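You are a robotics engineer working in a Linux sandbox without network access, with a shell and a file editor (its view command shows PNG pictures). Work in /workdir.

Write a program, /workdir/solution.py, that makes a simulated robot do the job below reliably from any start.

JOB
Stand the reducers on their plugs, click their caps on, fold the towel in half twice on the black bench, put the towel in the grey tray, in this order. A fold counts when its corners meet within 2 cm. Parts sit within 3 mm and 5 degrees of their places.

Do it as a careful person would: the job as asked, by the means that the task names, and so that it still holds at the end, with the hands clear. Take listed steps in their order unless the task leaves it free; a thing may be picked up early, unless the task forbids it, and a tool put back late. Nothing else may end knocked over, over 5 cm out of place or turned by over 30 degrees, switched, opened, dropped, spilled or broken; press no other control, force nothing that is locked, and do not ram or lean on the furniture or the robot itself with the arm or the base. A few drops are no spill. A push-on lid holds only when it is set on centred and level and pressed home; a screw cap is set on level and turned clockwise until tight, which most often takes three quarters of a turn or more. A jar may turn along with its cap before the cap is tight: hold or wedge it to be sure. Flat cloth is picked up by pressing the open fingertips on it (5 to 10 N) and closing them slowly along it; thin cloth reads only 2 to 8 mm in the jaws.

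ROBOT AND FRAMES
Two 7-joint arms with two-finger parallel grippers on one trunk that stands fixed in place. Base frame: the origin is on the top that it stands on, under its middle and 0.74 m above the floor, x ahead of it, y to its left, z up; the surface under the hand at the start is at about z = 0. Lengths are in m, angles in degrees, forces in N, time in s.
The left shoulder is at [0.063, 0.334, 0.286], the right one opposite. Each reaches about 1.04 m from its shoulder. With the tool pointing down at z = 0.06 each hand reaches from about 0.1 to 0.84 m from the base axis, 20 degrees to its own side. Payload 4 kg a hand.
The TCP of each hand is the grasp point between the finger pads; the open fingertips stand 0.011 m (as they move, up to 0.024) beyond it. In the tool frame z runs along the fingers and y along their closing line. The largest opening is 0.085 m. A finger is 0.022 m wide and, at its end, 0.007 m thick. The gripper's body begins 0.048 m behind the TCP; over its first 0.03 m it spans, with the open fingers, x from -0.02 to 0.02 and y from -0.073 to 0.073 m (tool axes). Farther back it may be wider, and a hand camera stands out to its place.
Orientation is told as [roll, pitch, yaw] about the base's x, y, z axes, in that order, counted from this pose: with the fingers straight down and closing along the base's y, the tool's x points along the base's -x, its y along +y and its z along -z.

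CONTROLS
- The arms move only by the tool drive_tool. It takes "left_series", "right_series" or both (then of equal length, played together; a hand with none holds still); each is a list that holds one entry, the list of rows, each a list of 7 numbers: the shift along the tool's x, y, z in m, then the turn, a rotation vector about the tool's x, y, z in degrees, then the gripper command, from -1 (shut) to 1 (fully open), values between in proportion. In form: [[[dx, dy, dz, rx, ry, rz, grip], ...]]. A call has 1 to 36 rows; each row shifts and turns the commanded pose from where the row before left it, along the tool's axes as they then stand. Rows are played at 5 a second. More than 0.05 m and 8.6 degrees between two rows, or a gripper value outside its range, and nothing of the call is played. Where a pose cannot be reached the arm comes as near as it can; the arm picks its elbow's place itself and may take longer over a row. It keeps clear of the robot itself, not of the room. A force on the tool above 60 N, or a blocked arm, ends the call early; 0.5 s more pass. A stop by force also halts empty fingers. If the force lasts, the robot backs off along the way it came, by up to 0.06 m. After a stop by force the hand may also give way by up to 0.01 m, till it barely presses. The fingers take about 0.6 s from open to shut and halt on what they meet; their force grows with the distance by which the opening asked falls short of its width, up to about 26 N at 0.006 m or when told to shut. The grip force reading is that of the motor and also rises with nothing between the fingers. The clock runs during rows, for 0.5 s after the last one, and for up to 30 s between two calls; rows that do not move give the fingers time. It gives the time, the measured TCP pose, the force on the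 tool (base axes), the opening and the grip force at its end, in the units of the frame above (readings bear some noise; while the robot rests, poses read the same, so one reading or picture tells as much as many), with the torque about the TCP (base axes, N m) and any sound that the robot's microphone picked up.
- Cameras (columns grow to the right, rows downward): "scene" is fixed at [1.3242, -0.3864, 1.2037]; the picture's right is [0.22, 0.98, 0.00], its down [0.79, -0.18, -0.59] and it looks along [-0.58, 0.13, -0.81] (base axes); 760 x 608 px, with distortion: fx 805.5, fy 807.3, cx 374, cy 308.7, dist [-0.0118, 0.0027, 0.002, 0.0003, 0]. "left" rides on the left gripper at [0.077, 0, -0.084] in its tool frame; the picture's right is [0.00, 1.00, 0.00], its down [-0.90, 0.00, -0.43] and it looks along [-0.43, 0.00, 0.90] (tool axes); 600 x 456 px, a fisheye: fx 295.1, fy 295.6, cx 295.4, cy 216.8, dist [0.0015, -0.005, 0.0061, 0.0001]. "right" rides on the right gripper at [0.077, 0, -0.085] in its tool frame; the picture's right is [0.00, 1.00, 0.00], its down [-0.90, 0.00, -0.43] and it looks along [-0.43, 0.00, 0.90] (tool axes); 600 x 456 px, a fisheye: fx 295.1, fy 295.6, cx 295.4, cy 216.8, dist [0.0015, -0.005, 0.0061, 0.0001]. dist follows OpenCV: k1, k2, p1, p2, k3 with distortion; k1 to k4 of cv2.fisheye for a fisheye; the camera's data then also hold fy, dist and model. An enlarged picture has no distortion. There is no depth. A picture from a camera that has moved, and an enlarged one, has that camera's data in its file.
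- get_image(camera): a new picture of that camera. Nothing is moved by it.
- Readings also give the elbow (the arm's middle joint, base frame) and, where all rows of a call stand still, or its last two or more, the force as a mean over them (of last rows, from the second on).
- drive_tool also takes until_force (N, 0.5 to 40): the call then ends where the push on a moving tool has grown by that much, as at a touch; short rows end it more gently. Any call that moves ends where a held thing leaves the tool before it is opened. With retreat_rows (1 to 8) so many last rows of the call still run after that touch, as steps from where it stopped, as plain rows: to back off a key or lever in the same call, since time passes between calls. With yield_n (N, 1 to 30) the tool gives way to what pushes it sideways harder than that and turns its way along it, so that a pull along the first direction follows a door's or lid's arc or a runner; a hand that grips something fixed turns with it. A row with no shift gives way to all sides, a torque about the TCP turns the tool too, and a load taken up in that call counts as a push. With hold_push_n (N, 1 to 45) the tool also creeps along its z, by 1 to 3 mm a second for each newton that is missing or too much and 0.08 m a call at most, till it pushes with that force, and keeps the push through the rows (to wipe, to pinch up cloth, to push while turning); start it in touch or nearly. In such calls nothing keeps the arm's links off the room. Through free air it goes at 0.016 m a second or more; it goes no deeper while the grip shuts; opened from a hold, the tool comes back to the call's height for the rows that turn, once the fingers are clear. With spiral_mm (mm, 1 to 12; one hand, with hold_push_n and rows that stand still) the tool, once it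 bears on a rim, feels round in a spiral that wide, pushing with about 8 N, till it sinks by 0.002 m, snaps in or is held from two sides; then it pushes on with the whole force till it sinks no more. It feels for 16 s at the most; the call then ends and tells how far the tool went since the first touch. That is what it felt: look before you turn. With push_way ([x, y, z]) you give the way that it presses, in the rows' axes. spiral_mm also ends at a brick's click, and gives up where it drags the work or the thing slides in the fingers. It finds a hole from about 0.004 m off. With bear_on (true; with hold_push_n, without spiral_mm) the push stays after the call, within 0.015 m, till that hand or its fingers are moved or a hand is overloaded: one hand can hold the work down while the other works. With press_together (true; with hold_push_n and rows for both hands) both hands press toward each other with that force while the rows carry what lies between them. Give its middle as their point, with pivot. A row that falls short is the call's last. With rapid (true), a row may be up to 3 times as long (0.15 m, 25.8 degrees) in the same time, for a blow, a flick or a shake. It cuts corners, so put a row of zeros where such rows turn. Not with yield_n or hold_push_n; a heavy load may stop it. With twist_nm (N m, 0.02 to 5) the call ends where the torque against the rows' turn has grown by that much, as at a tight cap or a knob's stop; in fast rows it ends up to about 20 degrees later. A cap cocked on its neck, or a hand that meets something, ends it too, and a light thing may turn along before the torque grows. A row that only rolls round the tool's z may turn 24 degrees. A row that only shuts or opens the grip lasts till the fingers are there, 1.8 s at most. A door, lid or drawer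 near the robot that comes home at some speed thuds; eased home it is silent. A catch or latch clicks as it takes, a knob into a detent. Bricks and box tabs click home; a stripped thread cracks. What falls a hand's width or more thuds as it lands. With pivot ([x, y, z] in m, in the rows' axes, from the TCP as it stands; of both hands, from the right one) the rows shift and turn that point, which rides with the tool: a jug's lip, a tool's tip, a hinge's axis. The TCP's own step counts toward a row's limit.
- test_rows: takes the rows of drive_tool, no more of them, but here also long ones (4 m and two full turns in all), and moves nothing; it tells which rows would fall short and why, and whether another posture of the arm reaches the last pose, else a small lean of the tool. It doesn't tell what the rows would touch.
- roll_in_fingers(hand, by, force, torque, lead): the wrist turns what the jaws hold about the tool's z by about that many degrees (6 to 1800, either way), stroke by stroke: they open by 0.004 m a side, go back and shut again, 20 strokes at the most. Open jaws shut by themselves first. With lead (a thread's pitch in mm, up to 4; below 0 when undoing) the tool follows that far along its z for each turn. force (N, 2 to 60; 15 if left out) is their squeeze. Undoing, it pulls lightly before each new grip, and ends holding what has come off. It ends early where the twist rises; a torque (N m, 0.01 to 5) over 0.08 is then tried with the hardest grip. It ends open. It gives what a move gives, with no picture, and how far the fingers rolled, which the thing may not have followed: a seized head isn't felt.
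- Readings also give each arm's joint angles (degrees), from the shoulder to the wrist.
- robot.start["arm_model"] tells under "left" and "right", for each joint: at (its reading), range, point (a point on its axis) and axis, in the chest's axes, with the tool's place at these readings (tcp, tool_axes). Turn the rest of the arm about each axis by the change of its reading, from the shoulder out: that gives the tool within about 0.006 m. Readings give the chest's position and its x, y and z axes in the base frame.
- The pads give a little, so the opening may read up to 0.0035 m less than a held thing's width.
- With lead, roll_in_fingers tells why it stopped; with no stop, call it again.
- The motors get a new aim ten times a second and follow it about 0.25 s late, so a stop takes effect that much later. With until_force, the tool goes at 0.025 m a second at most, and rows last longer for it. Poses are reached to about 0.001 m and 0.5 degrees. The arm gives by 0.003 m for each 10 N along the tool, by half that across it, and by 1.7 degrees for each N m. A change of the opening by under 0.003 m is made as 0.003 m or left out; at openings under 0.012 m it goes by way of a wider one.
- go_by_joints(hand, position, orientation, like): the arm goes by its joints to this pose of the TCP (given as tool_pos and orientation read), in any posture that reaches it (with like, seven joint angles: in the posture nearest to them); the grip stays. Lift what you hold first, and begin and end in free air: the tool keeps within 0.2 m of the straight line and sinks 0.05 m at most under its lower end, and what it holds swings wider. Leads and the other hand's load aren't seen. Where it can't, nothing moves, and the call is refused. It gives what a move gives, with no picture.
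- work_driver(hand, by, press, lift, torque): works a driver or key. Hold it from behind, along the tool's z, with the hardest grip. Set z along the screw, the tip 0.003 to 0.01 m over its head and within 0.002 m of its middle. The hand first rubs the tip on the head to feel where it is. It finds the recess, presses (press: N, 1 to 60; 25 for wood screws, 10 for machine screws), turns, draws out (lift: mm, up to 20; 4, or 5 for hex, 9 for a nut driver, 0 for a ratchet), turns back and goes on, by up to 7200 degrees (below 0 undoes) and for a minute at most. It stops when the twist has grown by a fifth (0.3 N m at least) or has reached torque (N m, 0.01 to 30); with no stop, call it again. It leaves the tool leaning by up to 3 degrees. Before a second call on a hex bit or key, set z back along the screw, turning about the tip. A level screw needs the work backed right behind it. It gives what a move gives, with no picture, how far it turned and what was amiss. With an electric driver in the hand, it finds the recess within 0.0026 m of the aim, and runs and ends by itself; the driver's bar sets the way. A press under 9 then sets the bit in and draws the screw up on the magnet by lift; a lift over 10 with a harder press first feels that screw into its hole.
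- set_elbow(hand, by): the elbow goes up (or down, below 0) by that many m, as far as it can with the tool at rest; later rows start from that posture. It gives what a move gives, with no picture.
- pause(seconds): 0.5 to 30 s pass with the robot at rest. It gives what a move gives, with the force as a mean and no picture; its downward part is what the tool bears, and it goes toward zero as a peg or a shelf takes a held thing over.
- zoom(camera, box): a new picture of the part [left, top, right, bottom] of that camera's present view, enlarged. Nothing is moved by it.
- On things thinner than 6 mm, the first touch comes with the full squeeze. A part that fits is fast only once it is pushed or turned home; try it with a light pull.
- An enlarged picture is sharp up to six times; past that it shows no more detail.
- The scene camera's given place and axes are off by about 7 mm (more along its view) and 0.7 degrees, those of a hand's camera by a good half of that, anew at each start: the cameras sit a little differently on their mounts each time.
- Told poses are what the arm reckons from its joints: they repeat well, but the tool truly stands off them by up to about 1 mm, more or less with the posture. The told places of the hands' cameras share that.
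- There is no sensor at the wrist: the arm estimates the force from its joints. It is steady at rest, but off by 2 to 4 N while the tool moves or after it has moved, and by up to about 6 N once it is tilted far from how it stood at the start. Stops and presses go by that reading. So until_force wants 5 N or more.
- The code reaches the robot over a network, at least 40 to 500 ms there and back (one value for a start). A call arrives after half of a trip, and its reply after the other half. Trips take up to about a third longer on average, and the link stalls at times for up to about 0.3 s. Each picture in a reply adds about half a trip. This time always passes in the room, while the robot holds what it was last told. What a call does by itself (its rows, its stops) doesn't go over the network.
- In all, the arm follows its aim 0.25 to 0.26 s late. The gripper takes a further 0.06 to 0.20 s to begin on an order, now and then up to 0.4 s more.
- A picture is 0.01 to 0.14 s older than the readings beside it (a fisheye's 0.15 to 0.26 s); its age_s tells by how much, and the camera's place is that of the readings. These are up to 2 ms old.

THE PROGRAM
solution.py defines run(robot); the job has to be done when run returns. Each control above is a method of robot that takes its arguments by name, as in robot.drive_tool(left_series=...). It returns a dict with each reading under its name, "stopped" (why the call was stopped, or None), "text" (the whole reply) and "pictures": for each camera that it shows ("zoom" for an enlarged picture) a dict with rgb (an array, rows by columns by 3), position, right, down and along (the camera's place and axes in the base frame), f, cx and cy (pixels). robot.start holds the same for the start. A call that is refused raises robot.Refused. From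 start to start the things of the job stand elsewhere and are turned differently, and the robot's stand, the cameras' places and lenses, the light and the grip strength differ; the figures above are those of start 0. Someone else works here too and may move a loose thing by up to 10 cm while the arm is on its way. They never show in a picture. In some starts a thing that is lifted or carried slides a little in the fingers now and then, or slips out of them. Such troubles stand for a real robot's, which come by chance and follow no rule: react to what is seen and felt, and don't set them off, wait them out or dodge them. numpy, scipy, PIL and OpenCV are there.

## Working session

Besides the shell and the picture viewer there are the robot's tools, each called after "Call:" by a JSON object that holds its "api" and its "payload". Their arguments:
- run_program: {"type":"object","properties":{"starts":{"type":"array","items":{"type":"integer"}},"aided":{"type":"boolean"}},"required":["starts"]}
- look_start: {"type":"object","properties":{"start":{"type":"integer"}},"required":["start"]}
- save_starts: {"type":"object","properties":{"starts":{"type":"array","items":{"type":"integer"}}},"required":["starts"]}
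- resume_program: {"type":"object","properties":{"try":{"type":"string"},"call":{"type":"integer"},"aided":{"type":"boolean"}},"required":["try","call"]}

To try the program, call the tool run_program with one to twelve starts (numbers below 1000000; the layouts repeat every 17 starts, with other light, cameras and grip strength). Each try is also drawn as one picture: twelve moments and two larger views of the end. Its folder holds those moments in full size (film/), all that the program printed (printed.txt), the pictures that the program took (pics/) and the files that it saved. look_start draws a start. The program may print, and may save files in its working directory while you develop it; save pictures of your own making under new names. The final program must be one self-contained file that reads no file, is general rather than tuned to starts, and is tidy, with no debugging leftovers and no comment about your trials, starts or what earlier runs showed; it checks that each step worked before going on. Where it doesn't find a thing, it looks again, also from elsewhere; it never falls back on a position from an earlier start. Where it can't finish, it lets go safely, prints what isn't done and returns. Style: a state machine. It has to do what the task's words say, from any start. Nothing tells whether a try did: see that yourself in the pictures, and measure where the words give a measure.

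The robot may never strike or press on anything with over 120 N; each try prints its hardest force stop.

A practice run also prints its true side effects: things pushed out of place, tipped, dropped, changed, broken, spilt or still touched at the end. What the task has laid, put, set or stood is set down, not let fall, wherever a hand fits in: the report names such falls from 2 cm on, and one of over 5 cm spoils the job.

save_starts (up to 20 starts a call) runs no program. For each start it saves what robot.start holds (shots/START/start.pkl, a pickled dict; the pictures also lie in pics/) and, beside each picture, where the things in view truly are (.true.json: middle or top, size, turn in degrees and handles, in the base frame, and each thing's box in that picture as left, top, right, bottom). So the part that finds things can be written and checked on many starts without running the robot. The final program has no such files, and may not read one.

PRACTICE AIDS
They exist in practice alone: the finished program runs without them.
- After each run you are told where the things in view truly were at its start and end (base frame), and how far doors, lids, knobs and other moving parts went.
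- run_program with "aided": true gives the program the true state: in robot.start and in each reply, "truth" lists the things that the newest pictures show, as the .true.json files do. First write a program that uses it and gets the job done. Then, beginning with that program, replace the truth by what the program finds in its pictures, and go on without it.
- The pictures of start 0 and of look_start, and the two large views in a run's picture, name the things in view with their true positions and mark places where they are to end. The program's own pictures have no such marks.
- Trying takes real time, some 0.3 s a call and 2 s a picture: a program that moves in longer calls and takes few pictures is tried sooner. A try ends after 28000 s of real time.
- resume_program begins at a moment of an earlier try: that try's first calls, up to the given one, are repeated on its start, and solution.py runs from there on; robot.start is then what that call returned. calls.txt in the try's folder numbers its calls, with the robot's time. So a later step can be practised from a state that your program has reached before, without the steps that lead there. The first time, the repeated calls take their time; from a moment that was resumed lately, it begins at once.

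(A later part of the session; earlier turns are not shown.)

View /workdir/runs/002_start4/pics/000_scene.png

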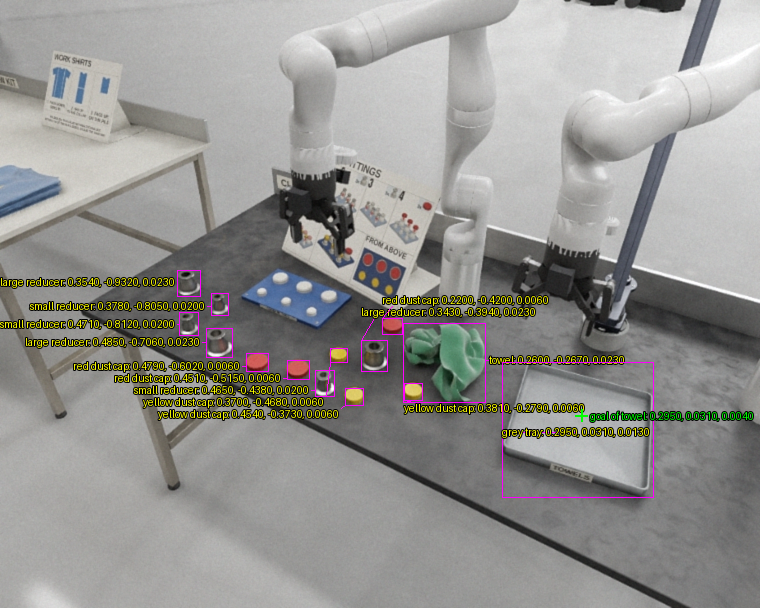

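```bash
cd /workdir; python3 -c "
import pickle
for n in range(17):
    s=pickle.load(open(f'shots/{n}/start.pkl','rb'))
    for c in ('left','right'):
        p=s['pictures'][c]; print(n,c,p['f'],p['cx'],p['cy'],p['fy'],p['dist'],p['position']-s[c+'_tool_pos'],p['along'])
    p=s['pictures']['scene']; print(p['model'],p['dist'])
"; cat shots/0/pics/000_right.true.json
```

```text
0 left 295.1 295.4 216.8 295.6 [ 0.0015 -0.005   0.0061  0.0001] [-0.0771 -0.001   0.0842] [ 4.296e-01  8.000e-04 -9.030e-01]
0 right 295.1 295.4 216.8 295.6 [ 0.0015 -0.005   0.0061  0.0001] [-0.0759  0.0008  0.0844] [ 0.4295 -0.0013 -0.9031]
radial [-0.0118  0.0027  0.002   0.0003  0.    ]
1 left 295.1 295.4 216.8 295.6 [ 0.0015 -0.005   0.0061  0.0001] [-0.0775  0.0004  0.0845] [ 4.301e-01  8.000e-04 -9.028e-01]
1 right 295.1 295.4 216.8 295.6 [ 0.0015 -0.005   0.0061  0.0001] [-0.077  -0.001   0.0845] [ 4.304e-01  7.000e-04 -9.027e-01]
radial [-0.0118  0.0027  0.002   0.0003  0.    ]
2 left 295.1 295.4 216.8 295.6 [ 0.0015 -0.005   0.0061  0.0001] [-0.0772 -0.0006  0.0844] [ 4.290e-01  6.000e-04 -9.033e-01]
2 right 295.1 295.4 216.8 295.6 [ 0.0015 -0.005   0.0061  0.0001] [-7.61e-02 -1.00e-04  8.44e-02] [ 4.291e-01 -9.000e-04 -9.033e-01]
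radial [-0.0118  0.0027  0.002   0.0003  0.    ]
3 left 295.1 295.4 216.8 295.6 [ 0.0015 -0.005   0.0061  0.0001] [-0.0775  0.0004  0.0846] [ 4.314e-01  8.000e-04 -9.022e-01]
3 right 295.1 295.4 216.8 295.6 [ 0.0015 -0.005   0.0061  0.0001] [-0.0765 -0.0006  0.0848] [ 4.308e-01 -2.000e-04 -9.024e-01]
radial [-0.0118  0.0027  0.002   0.0003  0.    ]
4 left 295.1 295.4 216.8 295.6 [ 0.0015 -0.005   0.0061  0.0001] [-0.0771  0.0008  0.0846] [ 4.302e-01 -4.000e-04 -9.028e-01]
4 right 295.1 295.4 216.8 295.6 [ 0.0015 -0.005   0.0061  0.0001] [-0.0777 -0.0006  0.0847] [ 0.4323 -0.0012 -0.9017]
radial [-0.0118  0.0027  0.002   0.0003  0.    ]
5 left 295.1 295.4 216.8 295.6 [ 0.0015 -0.005   0.0061  0.0001] [-0.0775  0.0007  0.0846] [ 4.288e-01 -9.000e-04 -9.034e-01]
5 right 295.1 295.4 216.8 295.6 [ 0.0015 -0.005   0.0061  0.0001] [-0.0765 -0.0013  0.0846] [ 4.297e-01 -7.000e-04 -9.030e-01]
radial [-0.0118  0.0027  0.002   0.0003  0.    ]
6 left 295.1 295.4 216.8 295.6 [ 0.0015 -0.005   0.0061  0.0001] [-0.0773  0.0008  0.0844] [ 4.296e-01  8.000e-04 -9.030e-01]
6 right 295.1 295.4 216.8 295.6 [ 0.0015 -0.005   0.0061  0.0001] [-0.0768 -0.0009  0.0849] [ 0.4305 -0.     -0.9026]
radial [-0.0118  0.0027  0.002   0.0003  0.    ]
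7 left 295.1 295.4 216.8 295.6 [ 0.0015 -0.005   0.0061  0.0001] [-0.0766 -0.0002  0.0842] [ 4.319e-01  9.000e-04 -9.019e-01]
7 right 295.1 295.4 216.8 295.6 [ 0.0015 -0.005   0.0061  0.0001] [-0.0769  0.0005  0.0849] [ 0.4287  0.0014 -0.9034]
radial [-0.0118  0.0027  0.002   0.0003  0.    ]
8 left 295.1 295.4 216.8 295.6 [ 0.0015 -0.005   0.0061  0.0001] [-0.0761 -0.0007  0.0844] [ 0.4299  0.0022 -0.9029]
8 right 295.1 295.4 216.8 295.6 [ 0.0015 -0.005   0.0061  0.0001] [-0.077   0.0008  0.0843] [ 4.324e-01 -1.000e-04 -9.017e-01]
radial [-0.0118  0.0027  0.002   0.0003  0.    ]
9 left 295.1 295.4 216.8 295.6 [ 0.0015 -0.005   0.0061  0.0001] [-0.0774 -0.0005  0.0842] [ 4.291e-01 -3.000e-04 -9.032e-01]
9 right 295.1 295.4 216.8 295.6 [ 0.0015 -0.005   0.0061  0.0001] [-0.0763 -0.0004  0.0845] [ 0.4302 -0.001  -0.9028]
radial [-0.0118  0.0027  0.002   0.0003  0.    ]
10 left 295.1 295.4 216.8 295.6 [ 0.0015 -0.005   0.0061  0.0001] [-0.0765 -0.0002  0.0844] [ 0.4296 -0.0032 -0.903 ]
10 right 295.1 295.4 216.8 295.6 [ 0.0015 -0.005   0.0061  0.0001] [-0.0769  0.001   0.0847] [ 0.4313 -0.0024 -0.9022]
radial [-0.0118  0.0027  0.002   0.0003  0.    ]
11 left 295.1 295.4 216.8 295.6 [ 0.0015 -0.005   0.0061  0.0001] [-0.077  -0.0005  0.0844] [ 0.4298 -0.0014 -0.9029]
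11 right 295.1 295.4 216.8 295.6 [ 0.0015 -0.005   0.0061  0.0001] [-0.0761  0.0005  0.0847] [ 0.4295 -0.0017 -0.903 ]
radial [-0.0118  0.0027  0.002   0.0003  0.    ]
12 left 295.1 295.4 216.8 295.6 [ 0.0015 -0.005   0.0061  0.0001] [-0.0774  0.0006  0.0844] [ 4.280e-01 -5.000e-04 -9.038e-01]
12 right 295.1 295.4 216.8 295.6 [ 0.0015 -0.005   0.0061  0.0001] [-0.0769 -0.0007  0.0847] [ 0.4296 -0.0011 -0.903 ]
radial [-0.0118  0.0027  0.002   0.0003  0.    ]
13 left 295.1 295.4 216.8 295.6 [ 0.0015 -0.005   0.0061  0.0001] [-0.0762 -0.0004  0.0845] [ 0.4315 -0.0017 -0.9021]
13 right 295.1 295.4 216.8 295.6 [ 0.0015 -0.005   0.0061  0.0001] [-0.0768  0.0011  0.0848] [ 4.304e-01  6.000e-04 -9.026e-01]
radial [-0.0118  0.0027  0.002   0.0003  0.    ]
14 left 295.1 295.4 216.8 295.6 [ 0.0015 -0.005   0.0061  0.0001] [-0.076   0.0008  0.0849] [ 4.319e-01  1.000e-04 -9.019e-01]
14 right 295.1 295.4 216.8 295.6 [ 0.0015 -0.005   0.0061  0.0001] [-0.0779  0.0005  0.0843] [ 4.339e-01  5.000e-04 -9.010e-01]
radial [-0.0118  0.0027  0.002   0.0003  0.    ]
15 left 295.1 295.4 216.8 295.6 [ 0.0015 -0.005   0.0061  0.0001] [-0.0769 -0.0006  0.0841] [ 4.317e-01 -3.000e-04 -9.020e-01]
15 right 295.1 295.4 216.8 295.6 [ 0.0015 -0.005   0.0061  0.0001] [-0.0763  0.      0.0847] [ 4.311e-01 -9.000e-04 -9.024e-01]
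radial [-0.0118  0.0027  0.002   0.0003  0.    ]
16 left 295.1 295.4 216.8 295.6 [ 0.0015 -0.005   0.0061  0.0001] [-0.0774  0.0008  0.0843] [ 0.4326 -0.0021 -0.9016]
16 right 295.1 295.4 216.8 295.6 [ 0.0015 -0.005   0.0061  0.0001] [-0.0771 -0.0006  0.0844] [ 4.317e-01 -5.000e-04 -9.020e-01]
radial [-0.0118  0.0027  0.002   0.0003  0.    ]
{"time_s": 0.0, "things": [{"name": "large reducer", "centre": [0.805, -0.401, 0.023], "size": [0.055, 0.055, 0.045], "yaw": -83.0, "tilt": 0, "foot_top_z": [0.0, 0.045], "box": [317, 334, 348, 371]}, {"name": "large reducer", "centre": [0.718, -0.228, 0.023], "size": [0.055, 0.055, 0.045], "yaw": -55.0, "tilt": 0, "foot_top_z": [0.0, 0.045]}, {"name": "large reducer", "centre": [0.387, -0.254, 0.023], "size": [0.055, 0.055, 0.045], "yaw": -158.0, "tilt": 0, "foot_top_z": [0.0, 0.045], "box": [440, 78, 497, 129]}, {"name": "small reducer", "centre": [0.684, -0.306, 0.02], "size": [0.04, 0.04, 0.04], "yaw": 96.0, "tilt": 0, "foot_top_z": [0.0, 0.04], "box": [383, 282, 405, 317]}, {"name": "small reducer", "centre": [0.812, -0.285, 0.02], "size": [0.04, 0.04, 0.04], "yaw": -21.0, "tilt": 0, "foot_top_z": [0.0, 0.04], "box": [381, 334, 409, 365]}, {"name": "small reducer", "centre": [0.52, 0.029, 0.02], "size": [0.04, 0.04, 0.04], "yaw": -91.0, "tilt": 0, "foot_top_z": [0.0, 0.04], "box": [561, 190, 587, 219]}, {"name": "red dust cap", "centre": [0.512, -0.146, 0.006], "size": [0.046, 0.046, 0.012], "yaw": -63.0, "tilt": 0, "foot_top_z": [0.0, 0.012], "box": [494, 179, 521, 212]}, {"name": "red dust cap", "centre": [0.616, -0.102, 0.006], "size": [0.046, 0.046, 0.012], "yaw": 61.0, "tilt": 0, "foot_top_z": [0.0, 0.012], "box": [497, 239, 521, 267]}, {"name": "red dust cap", "centre": [0.555, -0.222, 0.006], "size": [0.046, 0.046, 0.012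], "yaw": 106.0, "tilt": 0, "foot_top_z": [0.0, 0.012], "box": [449, 206, 478, 237]}, {"name": "yellow dust cap", "centre": [0.495, -0.305, 0.006], "size": [0.036, 0.036, 0.012], "yaw": 42.0, "tilt": 0, "foot_top_z": [0.0, 0.012], "box": [406, 166, 434, 196]}, {"name": "yellow dust cap", "centre": [0.421, 0.016, 0.006], "size": [0.036, 0.036, 0.012], "yaw": 32.0, "tilt": 0, "foot_top_z": [0.0, 0.012], "box": [570, 136, 589, 162]}, {"name": "yellow dust cap", "centre": [0.446, 0.079, 0.006], "size": [0.036, 0.036, 0.012], "yaw": 170.0, "tilt": 0, "foot_top_z": [0.0, 0.012], "box": [586, 154, 602, 178]}, {"name": "towel", "centre": [0.345, -0.087, 0.021], "corners": [[0.382, -0.202, 0.009], [0.435, -0.16, 0.01], [0.351, 0.038, 0.009], [0.249, -0.02, 0.018]], "top_z": 0.054, "own_corners": [[0.435, -0.16, 0.01], [0.35, -0.189, 0.001], [0.306, -0.098, 0.023], [0.37, 0.016, 0.001]], "lies_open": 0.27, "box": [464, -13, 615, 172]}, {"name": "black bench", "top": [0.341, -0.225, 0.0], "size": [1.48, 0.716], "yaw": 135.0}, {"name": "towel tray", "top": [0.153, 0.121, 0.004], "size": [0.239, 0.239], "yaw": 139.0}, {"name": "fittings leaflet", "centre": [0.32, -0.529, 0.133], "size": [0.42, 0.193, 0.265], "yaw": 127.0, "tilt": 0, "foot_top_z": [0.0, 0.265], "box": [-42, -99, 531, 208]}]}
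```

```bash
mkdir -p /workdir/dev; cd /workdir; cat > dev/base.py <<'EOF'
import numpy as np, cv2, pickle, time, json
from scipy.spatial.transform import Rotation as Rot
R0 = np.diag([-1.0, 1.0, -1.0])
def rot_of(rpy): return Rot.from_euler('xyz', rpy, degrees=True).as_matrix() @ R0
def down(yaw): return rot_of([0, 0, yaw])
class Bot:
    def __init__(s, robot):
        s.r = robot; s.last = robot.start; s.grip = {'left': 1.0, 'right': 1.0}
    def pose(s, h): return np.array(s.last[h + '_tool_pos']), rot_of(s.last[h + '_orientation'])
    def rows(s, h, ways, step=0.04, ang=8.0):
        p, R = s.pose(h); out = []
        for w in ways:
            p1 = p if w[0] is None else np.array(w[0], float); R1 = R if w[1] is None else w[1]
            if len(w) > 2 and w[2] is not None: s.grip[h] = w[2]
            rv = Rot.from_matrix(R.T @ R1).as_rotvec(degrees=True)
            n = max(1, int(np.ceil(max(np.linalg.norm(p1 - p) / step, np.linalg.norm(rv) / ang))))
            if len(w) > 3: n = max(n, w[3])
            d = (p1 - p) / n
            for i in range(n):
                out.append([*map(float, R.T @ d), *map(float, rv / n), float(s.grip[h])])
                R = R @ Rot.from_rotvec(rv / n, degrees=True).as_matrix()
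            p = p1
        return out
    def go(s, h, ways, step=0.04, ang=8.0, **kw):
        rows = s.rows(h, ways, step, ang)
        for i in range(0, len(rows), 36):
            s.last = s.r.drive_tool(**{h + '_series': [rows[i:i + 36]]}, **kw)
            if s.last['stopped']: break
        s.show(h)
        return s.last
    def show(s, h):
        L = s.last
        print(L['time'], h, L[h + '_tool_pos'], L[h + '_orientation'], 'F', L[h + '_force'], 'T', L[h+'_wrist_torque'], 'w', L[h + '_width'], L[h + '_grip_force'], L[h+'_joint angles'], L['stopped'], L.get('sound'))
EOF
cat dev/base.py > solution.py; cat >> solution.py <<'EOF'
def run(robot):
    b = Bot(robot)
    print(robot.start.keys()); print(dir(robot))
    t=time.time()
    r = robot.zoom(camera='scene', box=[0, 110, 290, 380]); print(r['text'], time.time()-t); print({k:(v if k!='rgb' else v.shape) for k,v in r['pictures']['zoom'].items()})
    r = robot.zoom(camera='scene', box=[130, 330, 330, 490])
    r = robot.zoom(camera='scene', box=[180, 350, 310, 454])
    t=time.time()
    r = b.go('right', [([0.6, -0.38, 0.3], down(0)), ([0.74, -0.37, 0.12], down(0))]); print(r['text'], r.keys(), r['pictures'].keys(), time.time()-t)
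    t=time.time()
    r = robot.get_image(camera='right'); print(r['text'], r.keys(), time.time()-t)
    r = robot.zoom(camera='right', box=[200, 120, 400, 300]); print({k:(v if k!='rgb' else v.shape) for k,v in r['pictures']['zoom'].items()})
    r = b.go('right', [([0.66, -0.45, 0.10], down(0))])
    r = robot.get_image(camera='right')
    r = b.go('right', [([0.66, -0.45, 0.10], down(0), -1, 4)])
    r = robot.get_image(camera='right')
    print(robot.test_rows(right_series=[[[0,0,0,0,0,90,1]]]))
    print(robot.pause(seconds=1)['text'])
EOF
```

```text
(no output)
```

Call:
{"api": "run_program", "payload": {"starts": [1], "aided": true}}

```text
start 1: the program ran to its end; ended at 8 s after 12 calls; force stops 0; side effects: none; picture: runs/003_start1/film.png
truly, at the start (base frame, m): large reducer middle [0.919, -0.383, 0.023], turned 167.0 degrees; large reducer middle [0.763, -0.408, 0.023], turned -86.0 degrees; large reducer middle [0.711, -0.279, 0.023], turned 152.0 degrees; small reducer middle [0.845, -0.304, 0.02], turned -171.0 degrees; small reducer middle [0.821, -0.53, 0.02], turned 50.0 degrees; small reducer middle [0.766, -0.215, 0.02], turned -1.0 degrees; red dust cap middle [0.618, -0.243, 0.006], turned 142.0 degrees; red dust cap middle [0.638, -0.123, 0.006], turned -48.0 degrees; red dust cap middle [0.502, -0.314, 0.006], turned -46.0 degrees; yellow dust cap middle [0.463, -0.251, 0.006], turned -55.0 degrees; yellow dust cap middle [0.492, -0.057, 0.006], turned 88.0 degrees; yellow dust cap middle [0.571, -0.158, 0.006], turned 57.0 degrees; towel middle [0.381, -0.154, 0.027], its own corners [[0.456, -0.217, 0.001], [0.369, -0.261, 0.001], [0.374, -0.218, 0.033], [0.412, -0.032, 0.001]], 22% lying open;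 black bench top [0.376, -0.26, 0.0], turned 135.0 degrees; towel tray top [0.229, 0.1, 0.004], turned 139.0 degrees; fittings leaflet middle [0.471, -0.613, 0.133], turned 149.0 degrees
truly, at the end (base frame, m): large reducer middle [0.919, -0.383, 0.023], turned 167.0 degrees; large reducer middle [0.763, -0.408, 0.023], turned -86.0 degrees; large reducer middle [0.711, -0.279, 0.023], turned 152.0 degrees; small reducer middle [0.845, -0.304, 0.02], turned -171.0 degrees; small reducer middle [0.821, -0.53, 0.02], turned 50.0 degrees; small reducer middle [0.766, -0.215, 0.02], turned -1.0 degrees; red dust cap middle [0.618, -0.243, 0.006], turned 142.0 degrees; red dust cap middle [0.638, -0.123, 0.006], turned -48.0 degrees; red dust cap middle [0.502, -0.314, 0.006], turned -46.0 degrees; yellow dust cap middle [0.463, -0.251, 0.006], turned -55.0 degrees; yellow dust cap middle [0.492, -0.057, 0.006], turned 88.0 degrees; yellow dust cap middle [0.571, -0.158, 0.006], turned 57.0 degrees; towel middle [0.381, -0.154, 0.027], its own corners [[0.456, -0.217, 0.001], [0.369, -0.261, 0.001], [0.374, -0.218, 0.033], [0.412, -0.032, 0.001]], 22% lying open; black bench top [0.376, -0.26, 0.0], turned 135.0 degrees; towel tray top [0.229, 0.1, 0.004], turned 139.0 degrees; fittings leaflet middle [0.471, -0.613, 0.133], turned 149.0 degrees
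ize': [0.04, 0.04, 0.04], 'yaw': 50.0, 'tilt': 0, 'foot_top_z': [0.0, 0.04]}, {'name': 'small reducer', 'centre': [0.766, -0.215, 0.02], 'size': [0.04, 0.04, 0.04], 'yaw': -1.0, 'tilt': 0, 'foot_top_z': [0.0, 0.04]}, {'name': 'red dust cap', 'centre': [0.618, -0.243, 0.006], 'size': [0.046, 0.046, 0.012], 'yaw': 142.0, 'tilt': 0, 'foot_top_z': [0.0, 0.012]}, {'name': 'red dust cap', 'centre': [0.638, -0.123, 0.006], 'size': [0.046, 0.046, 0.012], 'yaw': -48.0, 'tilt': 0, 'foot_top_z': [0.0, 0.012]}, {'name': 'red dust cap', 'centre': [0.502, -0.314, 0.006], 'size': [0.046, 0.046, 0.012], 'yaw': -46.0, 'tilt': 0, 'foot_top_z': [0.0, 0.012]}, {'name': 'yellow dust cap', 'centre': [0.463, -0.251, 0.006], 'size': [0.036, 0.036, 0.012], 'yaw': -55.0, 'tilt': 0, 'foot_top_z': [0.0, 0.012]}, {'name': 'yellow dust cap', 'centre': [0.492, -0.057, 0.006], 'size': [0.036, 0.036, 0.012], 'yaw': 88.0, 'tilt': 0, 'foot_top_z': [0.0, 0.012]}, {'name': 'yellow dust cap', 'centre': [0.571, -0.158, 0.006], 'size': [0.036, 0.036, 0.012], 'yaw': 57.0, 'tilt': 0, 'foot_top_z': [0.0, 0.012]}, {'name': 'towel', 'centre': [0.381, -0.154, 0.027], 'corners': [[0.369, -0.261, 0.001], [0.456, -0.217, 0.001], [0.422, -0.028, 0.015], [0.322, -0.093, 0.034]], 'top_z': 0.094, 'own_corners': [[0.456, -0.217, 0.001], [0.369, -0.261, 0.001], [0.374, -0.218, 0.033], [0.412, -0.032, 0.001]], 'lies_open': 0.22}, {'name': 'black bench', 'top': [0.376, -0.26, 0.0], 'size': [1.48, 0.716], 'yaw': 135.0}, {'name': 'towel tray', 'top': [0.229, 0.1, 0.004], 'size': [0.239, 0.239], 'yaw': 139.0}, {'name': 'fittings leaflet', 'centre': [0.471, -0.613, 0.133], 'size': [0.42, 0.193, 0.265], 'yaw': 149.0, 'tilt': 0, 'foot_top_z': [0.0, 0.265]}], 'pictures': {}}
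time: 8.0
left_tool_pos: [0.5419, 0.0373, 0.3476]
left_orientation: [0.0, 0.0, 0.0]
left_force: [0.0, 0.3, 0.2]
left_mean force: [0.03, 0.23, 0.25]
left_wrist_torque: [-0.02, -0.01, -0.01]
left_width: 0.0853
left_grip_force: 0.0
left_joint angles: [25.2, 37.6, -14.8, 46.7, 9.0, 96.6, 144.0]
left_elbow: [0.293, 0.2261, 0.62]
right_tool_pos: [0.6599, -0.4503, 0.1001]
right_orientation: [0.0, 0.0, 0.0]
right_force: [-0.3, 0.8, 1.0]
right_mean force: [-0.33, 0.82, 0.96]
right_wrist_torque: [0.06, 0.04, 0.12]
right_width: 0.0
right_grip_force: 20.5
right_joint angles: [13.1, 61.7, 59.8, 66.0, -51.1, 77.9, -139.3]
right_elbow: [0.4248, -0.2538, 0.481]
chest position: [-0.0002, -0.0, 0.2858]
chest axes: [[1.0, 0.0, 0.0], [0.0, 1.0, 0.0], [0.0, 0.0, 1.0]]
```

```bash
cd /workdir; ls runs/003_start1 runs/003_start1/*/; cat runs/003_start1/calls.txt; cut -c1-900 runs/003_start1/printed.txt
```

```text
runs/003_start1:
calls.txt
film
film.png
pics
printed.txt
solution.py

runs/003_start1/film/:
00_0s.png
01_0s.png
02_0s.png
03_6s.png
04_6s.png
05_6s.png
06_6s.png
07_6s.png
08_6s.png
09_8s.png
10_8s.png
11_8s.png

runs/003_start1/pics/:
000_left.json
000_left.png
000_right.json
000_right.png
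000_scene.json
000_scene.png
001_zoom.json
001_zoom.png
002_zoom.json
002_zoom.png
003_zoom.json
003_zoom.png
005_right.json
005_right.png
006_zoom.json
006_zoom.png
008_right.json
008_right.png
011_right.json
011_right.png
1 0.1 s zoom
2 0.2 s zoom
3 0.4 s zoom
4 3.2 s drive_tool
5 3.3 s get_image
6 3.4 s zoom
7 4.7 s drive_tool
8 4.7 s get_image
9 6.2 s drive_tool
10 6.2 s get_image
11 6.4 s test_rows
12 8.0 s pause
dict_keys(['stopped', 'text', 'time', 'left_tool_pos', 'left_orientation', 'left_force', 'left_wrist_torque', 'left_width', 'left_grip_force', 'left_joint angles', 'left_elbow', 'right_tool_pos', 'right_orientation', 'right_force', 'right_wrist_torque', 'right_width', 'right_grip_force', 'right_joint angles', 'right_elbow', 'chest position', 'chest axes', 'truth', 'pictures', 'arm_model'])
['Refused', '__class__', '__delattr__', '__dict__', '__dir__', '__doc__', '__eq__', '__firstlineno__', '__format__', '__ge__', '__getattr__', '__getattribute__', '__getstate__', '__gt__', '__hash__', '__init__', '__init_subclass__', '__le__', '__lt__', '__module__', '__ne__', '__new__', '__reduce__', '__reduce_ex__', '__repr__', '__setattr__', '__sizeof__', '__static_attributes__', '__str__', '__subclasshook__', '__weakref__', '_answer', '_n', 'start']
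2.24 times; it has an f, cx and cy of its own 1.0972425937652588
{'position': array([ 1.4144, -0.1643,  0.6806]), 'right': array([-0.0303,  0.9995,  0.    ]), 'down': array([ 0.5912,  0.0179, -0.8063]), 'along': array([-0.8059, -0.0244, -0.5915]), 'f': 1420.4, 'cx': 877.2, 'cy': 447.6, 'age_s': 0.05, 'rgb': (607, 760, 3)}
3.2 right [0.7397, -0.3697, 0.1197] [0.0, 0.2, -0.1] F [0.2, 0.7, 0.4] T [-0.01, 0.15, -0.04] w 0.0853 0.1 [11.3, 67.8, 58.0, 39.0, -51.7, 89.3, -159.1] None None
time: 3.2
left_tool_pos: [0.5419, 0.0373, 0.3478]
left_orientation: [0.0, 0.0, 0.0]
left_force: [-0.1, 0.2, 0.3]
left_wrist_torque: [-0.01, -0.03, 0.0]
left_width: 0.0853
left_grip_force: 0.1
left_joint angles: [25.2, 37.6, -14.8, 46.7, 9.0, 96.5, 144.0]
left_elbow: [0.293, 0.2259, 0.6198]
right_tool_pos: [0.7397, -0.3697, 0.1197]
right_orientation: [0.0, 0.2, -0.1]
right_force: [0.2, 0.7, 0.4]
right_wrist_torque: [-0.01, 0.15, -0.04]
right_width: 0.0853
right_grip_force: 0.1
right_joint angles: [11.3, 67.8, 58.0, 39.0, -51.7, 89.3, -159.1]
right_elbow: [0.446, -0.2611, 0.4402]
right joints allow a turn about the tool's z of: [20.0, -350.0]
chest position: [-0.0002, -0.0, 0.2858]
chest axes: [[1.0, 0.0, 0.0], [0.0, 1.0, 0.0], [0.0, 0.0, 1.0]] dict_keys(['stopped', 'text', 'time', 'left_tool_pos', 'left_orientation', 'left_force', 'left_wrist_torque', 'left_width', 'left_grip_force', 'left_joint angles', 'left_elbow', 'right_tool_pos', 'right_orientation', 'right_force', 'right_wrist_torque', 'right_width', 'right_grip_force', 'right_joint angles', 'right_elbow', "right joints allow a turn about the tool's z of", 'chest position', 'chest axes', 'truth', 'pictures']) dict_keys([]) 1.6147961616516113
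taken dict_keys(['stopped', 'text', 'taken', 'truth', 'pictures']) 1.0189483165740967
{'position': array([ 0.6626, -0.3704,  0.204 ]), 'right': array([-1.0e-04,  1.0e+00,  1.1e-03]), 'down': array([ 9.033e-01, -4.000e-04,  4.290e-01]), 'along': array([ 0.429 ,  0.001 , -0.9033]), 'f': 818.9, 'cx': 284.8, 'cy': 321.4, 'age_s': 0.199, 'rgb': (600, 600, 3)}
4.7 right [0.6599, -0.45, 0.1005] [0.2, -0.2, 0.0] F [0.1, 2.1, 0.6] T [-0.24, 0.01, 0.02] w 0.0853 0.1 [13.0, 61.5, 59.7, 66.2, -51.3, 77.7, -139.0] None None
6.2 right [0.6599, -0.4503, 0.1001] [0.0, 0.0, 0.0] F [-0.3, 0.8, 1.0] T [0.06, 0.04, 0.14] w 0.0 21.5 [13.1, 61.7, 59.8, 66.0, -51.1, 77.9, -139.3] None None
{'stopped': None, 'text': 'right hand would fall short: row 1 (row 1: joint 7 at its end (1 is at the shoulder); short by 0.0 m and 45.0 degrees; another posture of the arm reaches the last pose)', 'right hand would fall short': 'row 1 (row 1: joint 7 at its end (1 is at the shoulder); short by 0.0 m and 45.0 degrees; another posture of the arm reaches the last pose)', 'truth': [{'name': 'large reducer', 'centre': [0.919, -0.383, 0.023], 'size': [0.055, 0.055, 0.045], 'yaw': 167.0, 'tilt': 0, 'foot_top_z': [0.0, 0.045]}, {'name': 'large reducer', 'centre': [0.763, -0.408, 0.023], 'size': [0.055, 0.055, 0.045], 'yaw': -86.0, 'tilt': 0, 'foot_top_z': [0.0, 0.045]}, {'name': 'large reducer', 'centre': [0.711, -0.279, 0.023], 'size': [0.055, 0.055, 0.045], 'yaw': 152.0, 'tilt': 0, 'foot_top_z': [0.0, 0.045]}, {'name': 'small reducer', 'centre': [0.845, -0.304, 0.02], 'size': [0.04, 0.04, 0.0
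time: 8.0
left_tool_pos: [0.5419, 0.0373, 0.3476]
left_orientation: [0.0, 0.0, 0.0]
left_force: [0.0, 0.3, 0.2]
left_mean force: [0.03, 0.23, 0.25]
left_wrist_torque: [-0.02, -0.01, -0.01]
left_width: 0.0853
left_grip_force: 0.0
left_joint angles: [25.2, 37.6, -14.8, 46.7, 9.0, 96.6, 144.0]
left_elbow: [0.293, 0.2261, 0.62]
right_tool_pos: [0.6599, -0.4503, 0.1001]
right_orientation: [0.0, 0.0, 0.0]
right_force: [-0.3, 0.8, 1.0]
right_mean force: [-0.33, 0.82, 0.96]
right_wrist_torque: [0.06, 0.04, 0.12]
right_width: 0.0
right_grip_force: 20.5
right_joint angles: [13.1, 61.7, 59.8, 66.0, -51.1, 77.9, -139.3]
right_elbow: [0.4248, -0.2538, 0.481]
chest position: [-0.0002, -0.0, 0.2858]
chest axes: [[1.0, 0.0, 0.0], [0.0, 1.0, 0.0], [0.0, 0.0, 1.0]]
```

View /workdir/runs/003_start1/film.png

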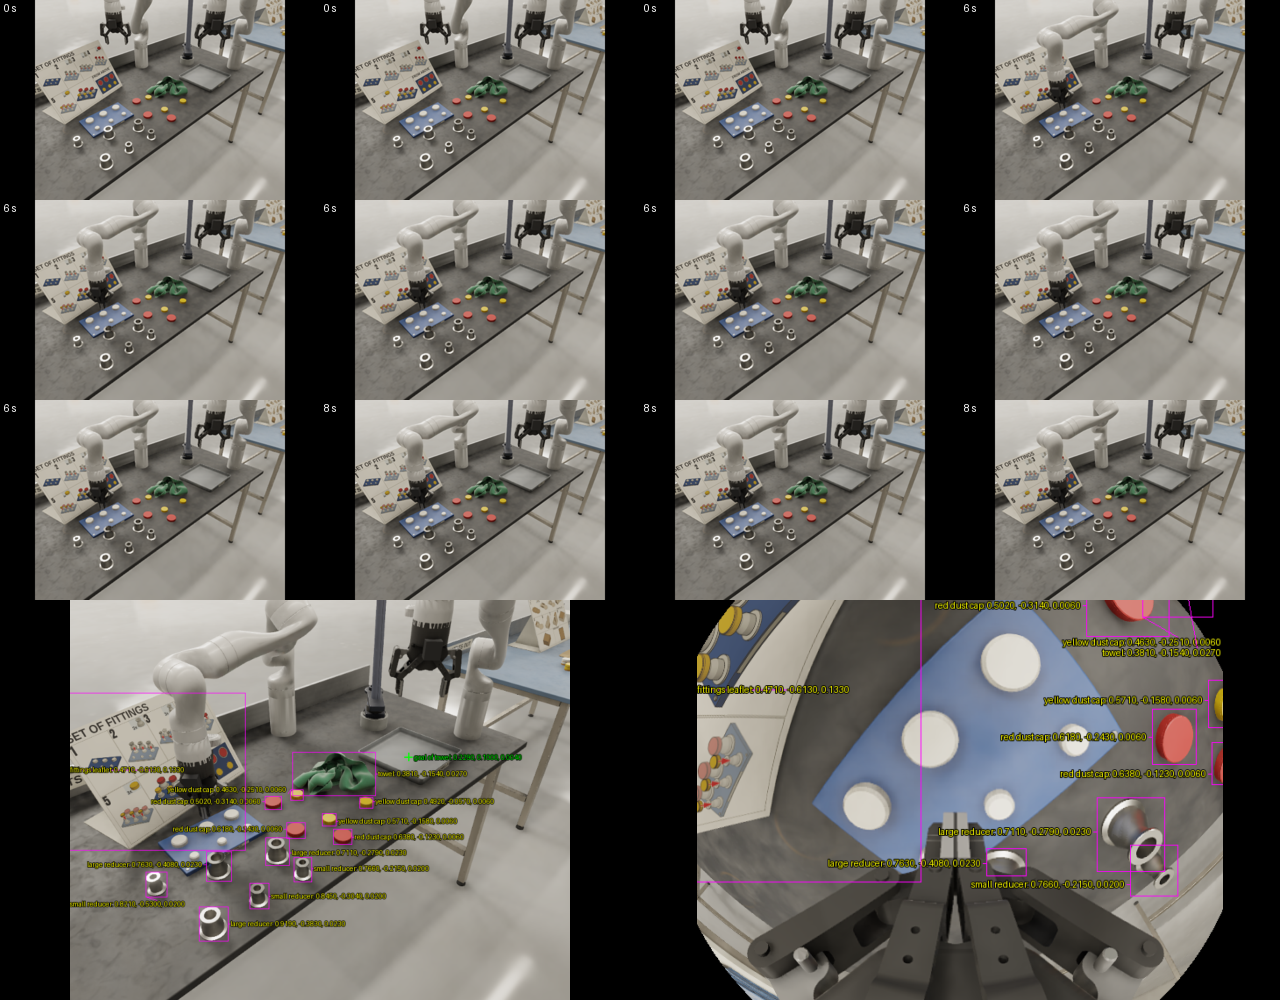

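```bash
cd /workdir; cat > dev/tile.py <<'EOF'
import sys
from PIL import Image, ImageDraw
def tile(files,out,cols=3,w=500):
    ims=[Image.open(f).convert('RGB') for f in files]
    ims=[i.resize((w,int(i.height*w/i.width)),Image.LANCZOS) for i in ims]
    h=max(i.height for i in ims); rows=(len(ims)+cols-1)//cols
    W=Image.new('RGB',(cols*w,rows*h))
    for k,i in enumerate(ims):
        W.paste(i,((k%cols)*w,(k//cols)*h)); ImageDraw.Draw(W).text(((k%cols)*w+3,(k//cols)*h+2),files[k].split('/')[-1][:-4],fill=(255,255,0))
    W.save(out)
if __name__=='__main__':
    tile(sys.argv[3:],'/workdir/view/t.png',int(sys.argv[1]),int(sys.argv[2]))
EOF
python3 dev/tile.py 3 600 runs/003_start1/pics/00[1-8]_*.png
```

```text
(no output)
```

View /workdir/view/t.png

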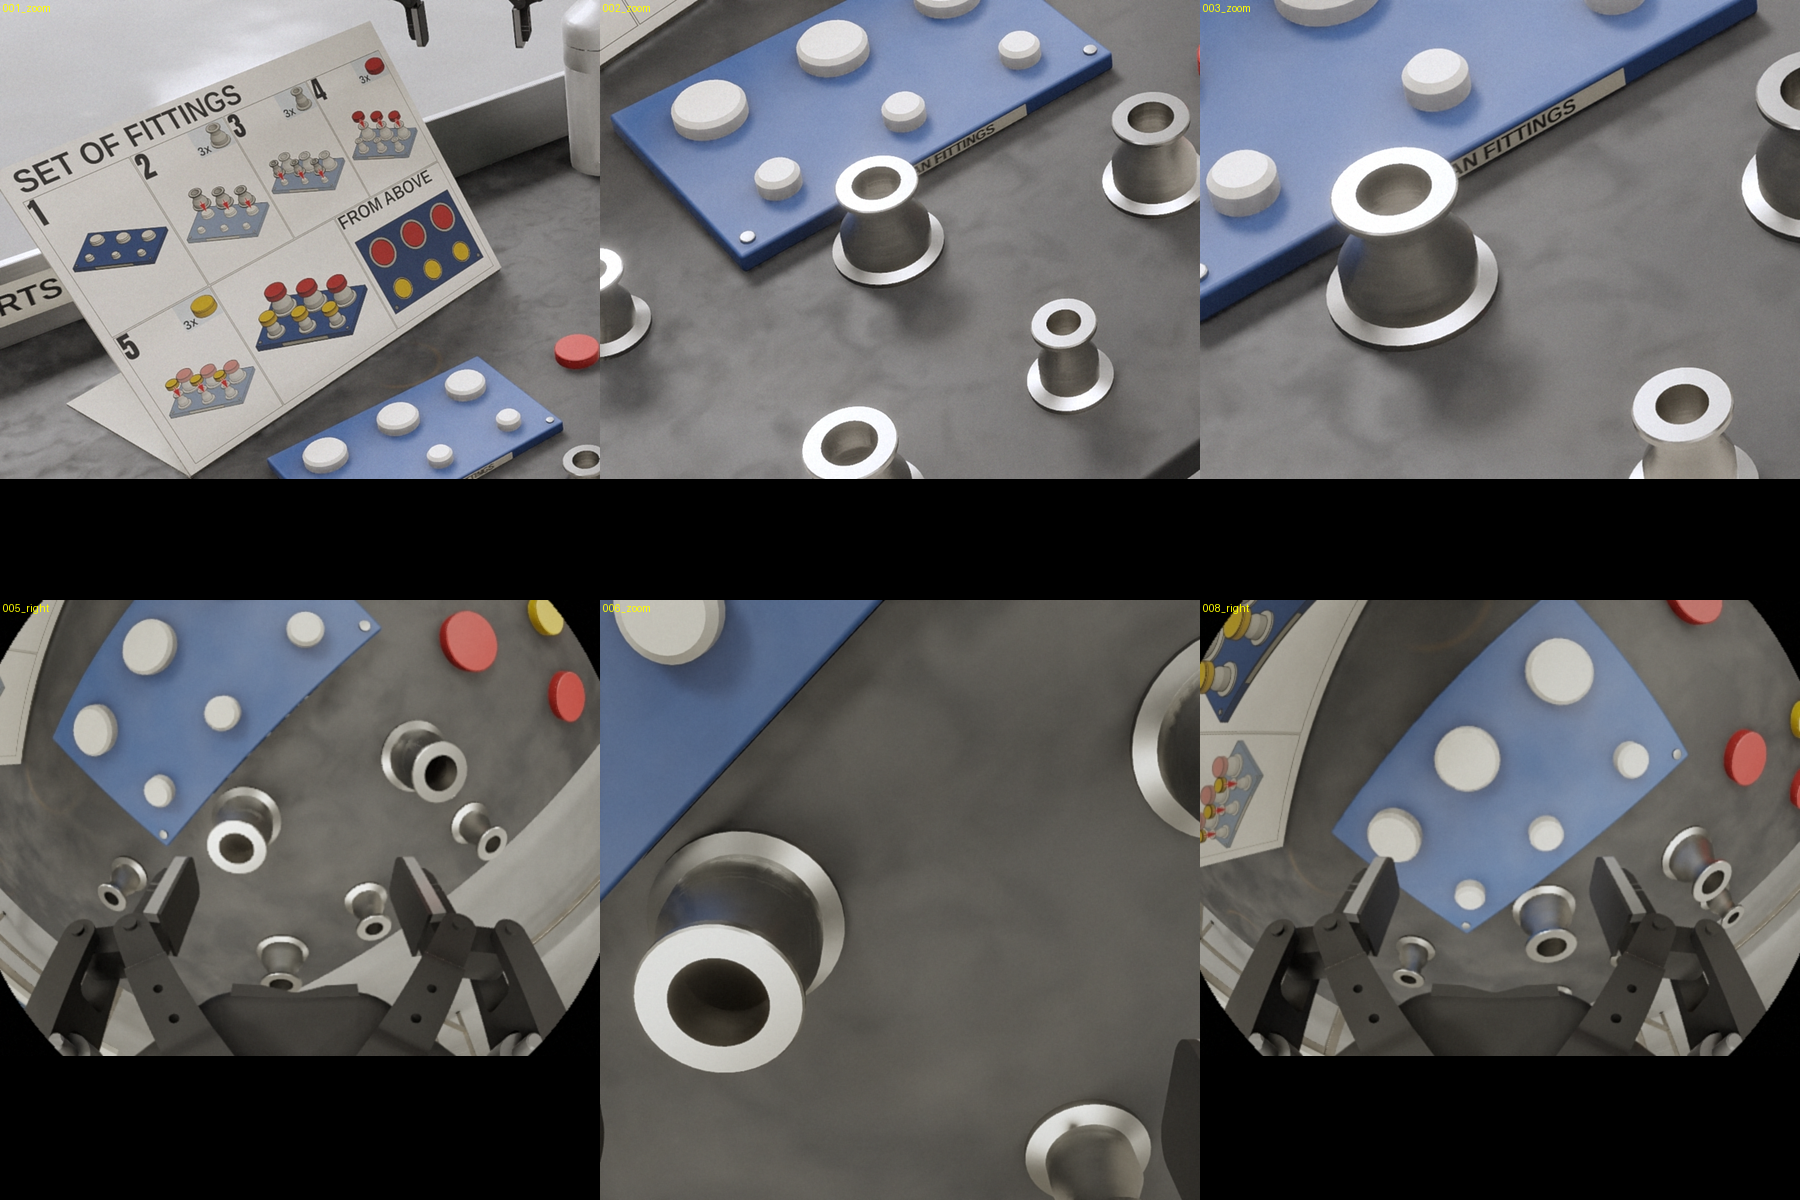

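```bash
cd /workdir; cat > dev/base.py <<'EOF'
import numpy as np, cv2, pickle, time, json
from scipy.spatial.transform import Rotation as Rot
R0 = np.diag([-1.0, 1.0, -1.0])
A = np.array
def rot_of(rpy): return Rot.from_euler('xyz', rpy, degrees=True).as_matrix() @ R0
def down(yaw): return rot_of([0, 0, yaw])
class Bot:
    def __init__(s, robot):
        s.r = robot; s.last = robot.start
        s.grip = {h: (1.0 if s.last[h+'_width']>0.08 else -1.0 if s.last[h+'_width']<0.012 else s.last[h+'_width']/0.0425-1) for h in ('left','right')}
    def pose(s, h): return np.array(s.last[h + '_tool_pos']), rot_of(s.last[h + '_orientation'])
    def go(s, ways, step=0.04, ang=8.0, **kw):
        """ways: list of dicts hand->(p,R,grip), optional 'n'"""
        hands = [h for h in ('left','right') if any(h in w for w in ways)]
        cur = {h: s.pose(h) for h in hands}; rows = {h: [] for h in hands}
        for w in ways:
            n = w.get('n', 1); seg = {}
            for h in hands:
                p, R = cur[h]; t = tuple(w.get(h, ())) + (None,) * 3
                p1 = p if t[0] is None else np.array(t[0], float); R1 = R if t[1] is None else t[1]
                rv = Rot.from_matrix(R.T @ R1).as_rotvec(degrees=True)
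                seg[h] = (p1 - p, rv, s.grip[h], s.grip[h] if t[2] is None else t[2]); s.grip[h] = seg[h][3]
                n = max(n, int(np.ceil(max(np.linalg.norm(p1 - p) / step, np.linalg.norm(rv) / ang))))
            for h in hands:
                p, R = cur[h]; d, rv, g0, g1 = seg[h]
                for i in range(n):
                    g = g0 + (g1 - g0) * (i + 1) / n if w.get('slow') else g1
                    rows[h].append([*map(float, R.T @ d / n), *map(float, rv / n), float(g)])
                    R = R @ Rot.from_rotvec(rv / n, degrees=True).as_matrix()
                cur[h] = (p + d, R)
        t = time.time()
        for i in range(0, len(rows[hands[0]]), 36):
            s.last = s.r.drive_tool(**{h + '_series': [rows[h][i:i + 36]] for h in hands}, **kw)
            if s.last['stopped']: break
        for h in hands: s.show(h, time.time() - t)
        return s.last
    def show(s, h, dt=0):
        L = s.last
        print(L['time'], '(%.1f)'%dt, h[0], L[h + '_tool_pos'], L[h + '_orientation'], 'F', L[h + '_force'], 'w', L[h + '_width'], L[h + '_grip_force'], 'j7', L[h+'_joint angles'][6], L['stopped'] or '', {k:v for k,v in L.items() if not k.startswith(('left','right','chest','truth','pictures','text','time','stopped'))} or '')
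    def towel(s, r=None):
        r = r or s.r.get_image(camera='scene')
        t = [x for x in r['truth'] if x['name'] == 'towel'][0]
        print('towel', t.get('own_corners'), t.get('lies_open'), t.get('top_z'), {k:v for k,v in t.items() if k not in ('name','own_corners','lies_open','top_z','corners','box')})
        return t
EOF
cat dev/base.py > solution.py; cat >> solution.py <<'EOF'
def run(robot):
    b = Bot(robot)
    t = b.towel(robot.start); c = A(t['own_corners']); m = A(t['centre'])
    b.go([{'left': ([0.45,0.15,0.35], down(0))}, {'right': ([m[0],m[1],0.2], down(0))}])
    robot.get_image(camera='right')
    robot.zoom(camera='right', box=[130,10,470,330])
    def inward(i, d=0.015):
        v = m[:2]-c[i,:2]; return c[i,:2]+d*v/np.linalg.norm(v)
    p0 = inward(0); p3 = inward(3)
    b.go([{'right': ([*p0,0.08], down(60), -0.1)}])
    robot.get_image(camera='right')
    b.go([{'right': ([*p0,0.035],)}])
    b.go([{'right': ([*p0,0.0],)}], step=0.004, until_force=5)
    b.go([{'right': (None,None,-1), 'n':8, 'slow':1}, {'n':2}], hold_push_n=7)
    robot.get_image(camera='right')
    b.go([{'right': ([p0[0]+0.03,p0[1]-0.05,0.05],)}], step=0.015)
    b.towel()
    b.go([{'left': ([*p3,0.08], down(0), -0.1)}])
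    robot.get_image(camera='left')
    b.go([{'left': ([*p3,0.035],)}])
    b.go([{'left': ([*p3,0.0],)}], step=0.004, until_force=5)
    b.go([{'left': (None,None,-1), 'n':8, 'slow':1}, {'n':2}], hold_push_n=7)
    robot.get_image(camera='left')
    b.go([{'right': ([0.45,-0.26,0.4],down(0)), 'left': ([0.45,-0.03,0.4],)}], step=0.025)
    b.towel()
    robot.get_image(camera='left')
    b.go([{'right': ([0.45,-0.28,0.4],down(0)), 'left': ([0.45,-0.01,0.4],)}], step=0.025)
    b.towel()
    b.last=robot.pause(seconds=2)
    b.towel()
EOF
```

```text
(no output)
```

Call:
{"api": "run_program", "payload": {"starts": [1], "aided": true}}

```text
start 1: the program ran to its end; ended at 37 s after 24 calls; force stops 0; side effects: glass cloth is still touched; picture: runs/004_start1/film.png
truly, at the start (base frame, m): large reducer middle [0.919, -0.383, 0.023], turned 167.0 degrees; large reducer middle [0.763, -0.408, 0.023], turned -86.0 degrees; large reducer middle [0.711, -0.279, 0.023], turned 152.0 degrees; small reducer middle [0.845, -0.304, 0.02], turned -171.0 degrees; small reducer middle [0.821, -0.53, 0.02], turned 50.0 degrees; small reducer middle [0.766, -0.215, 0.02], turned -1.0 degrees; red dust cap middle [0.618, -0.243, 0.006], turned 142.0 degrees; red dust cap middle [0.638, -0.123, 0.006], turned -48.0 degrees; red dust cap middle [0.502, -0.314, 0.006], turned -46.0 degrees; yellow dust cap middle [0.463, -0.251, 0.006], turned -55.0 degrees; yellow dust cap middle [0.492, -0.057, 0.006], turned 88.0 degrees; yellow dust cap middle [0.571, -0.158, 0.006], turned 57.0 degrees; towel middle [0.381, -0.154, 0.027], its own corners [[0.456, -0.217, 0.001], [0.369, -0.261, 0.001], [0.374, -0.218, 0.033], [0.412, -0.032, 0.001]],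 22% lying open; black bench top [0.376, -0.26, 0.0], turned 135.0 degrees; towel tray top [0.229, 0.1, 0.004], turned 139.0 degrees; fittings leaflet middle [0.471, -0.613, 0.133], turned 149.0 degrees
truly, at the end (base frame, m): large reducer middle [0.919, -0.383, 0.023], turned 167.0 degrees; large reducer middle [0.763, -0.408, 0.023], turned -86.0 degrees; large reducer middle [0.711, -0.279, 0.023], turned 152.0 degrees; small reducer middle [0.845, -0.304, 0.02], turned -171.0 degrees; small reducer middle [0.821, -0.53, 0.02], turned 50.0 degrees; small reducer middle [0.766, -0.215, 0.02], turned -1.0 degrees; red dust cap middle [0.618, -0.243, 0.006], turned 142.0 degrees; red dust cap middle [0.638, -0.123, 0.006], turned -48.0 degrees; red dust cap middle [0.502, -0.314, 0.006], turned -46.0 degrees; yellow dust cap middle [0.471, -0.266, 0.006], turned -52.0 degrees; yellow dust cap middle [0.492, -0.057, 0.006], turned 88.0 degrees; yellow dust cap middle [0.571, -0.158, 0.006], turned 57.0 degrees; towel middle [0.461, -0.016, 0.194], its own corners [[0.527, 0.003, 0.064], [0.416, 0.0, 0.001], [0.457, -0.033, 0.178], [0.463, -0.009, 0.339]], 13% lying open; black bench top [0.376, -0.26, 0.0], turned 135.0 degrees; towel tray top [0.229, 0.1, 0.004], turned 139.0 degrees
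1], [0.369, -0.261, 0.001], [0.374, -0.218, 0.033], [0.412, -0.032, 0.001]] 0.22 0.094 {'centre': [0.381, -0.154, 0.027]}
2.9 (1.6) l [0.4499, 0.15, 0.35] [0.0, 0.0, 0.0] F [0.4, -1.4, -0.6] w 0.0853 0.1 j7 150.7  
2.9 (1.6) r [0.3803, -0.154, 0.1995] [-0.1, 0.0, 0.0] F [0.1, 2.4, 0.8] w 0.0853 0.1 j7 -162.3  
5.4 (1.2) r [0.4445, -0.2069, 0.08] [-0.1, -0.1, 60.0] F [-0.5, 0.9, 1.0] w 0.0385 0.1 j7 -94.0  
6.5 (1.7) r [0.4448, -0.2067, 0.0358] [-0.1, -0.1, 59.8] F [-0.8, 0.4, 2.2] w 0.0385 0.1 j7 -88.8  
7.8 (2.6) r [0.4453, -0.2077, 0.0291] [0.0, -0.1, 59.9] F [-0.8, -0.6, 3.3] w 0.0385 0.0 j7 -87.8 stopped in row 4 (right hand): the force on the tool changed by as much as was asked; the commanded pose now lies on the row's line, as far along as the tool got 
11.6 (7.9) r [0.4454, -0.2069, 0.0293] [0.1, 0.0, 60.1] F [-2.4, 0.6, 5.6] w 0.0 23.1 j7 -88.0  
13.3 (4.3) r [0.4743, -0.2587, 0.0482] [0.0, 0.0, 60.1] F [-2.4, 1.5, 0.5] w 0.0 23.1 j7 -84.1  
towel [[0.479, -0.247, 0.002], [0.397, -0.304, 0.001], [0.356, -0.217, 0.003], [0.399, -0.034, 0.001]] 0.29 0.068 {'centre': [0.394, -0.163, 0.02]}
16.6 (3.2) l [0.4093, -0.0455, 0.0812] [0.0, 0.2, 0.0] F [0.1, 1.6, -1.3] w 0.0385 0.0 j7 122.1  
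17.7 (2.2) l [0.4081, -0.0472, 0.0341] [0.0, 0.2, 0.0] F [0.1, -0.1, 0.2] w 0.0385 0.0 j7 120.5  
19.2 (3.3) l [0.4086, -0.0468, 0.0256] [-0.1, 0.2, 0.0] F [-0.6, 0.7, 1.5] w 0.0385 0.5 j7 120.3 stopped in row 5 (left hand): the force on the tool changed by as much as was asked; the commanded pose now lies on the row's line, as far along as the tool got 
28.5 (29.6) l [0.4093, -0.0495, 0.0303] [-0.4, -0.2, -0.2] F [0.5, -1.6, 9.3] w 0.0032 28.9 j7 120.1  
32.3 (9.7) l [0.4501, -0.0299, 0.3935] [0.2, 0.1, -0.1] F [0.2, -1.4, -1.3] w 0.0032 28.7 j7 131.3  
32.3 (9.7) r [0.449, -0.2609, 0.4008] [0.2, -0.3, 0.0] F [0.5, 0.6, 0.3] w 0.0 23.3 j7 -158.7  
towel [[0.514, -0.008, 0.059], [0.403, -0.037, 0.001], [0.454, -0.056, 0.172], [0.463, -0.03, 0.334]] 0.13 0.39 {'centre': [0.46, -0.038, 0.189]}
34.1 (2.7) l [0.4506, -0.0104, 0.3986] [0.1, 0.1, -0.1] F [1.2, 1.2, -0.7] w 0.0032 29.3 j7 132.8  
34.1 (2.7) r [0.4505, -0.2796, 0.4001] [-0.2, 0.1, 0.0] F [0.7, 1.0, 0.9] w 0.0 23.4 j7 -156.5  
towel [[0.525, -0.01, 0.062], [0.416, 0.0, 0.001], [0.457, -0.034, 0.178], [0.463, -0.009, 0.339]] 0.14 0.395 {'centre': [0.46, -0.018, 0.194]}
towel [[0.527, 0.003, 0.064], [0.416, 0.0, 0.001], [0.458, -0.033, 0.178], [0.463, -0.009, 0.339]] 0.13 0.395 {'centre': [0.461, -0.017, 0.194]}
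```

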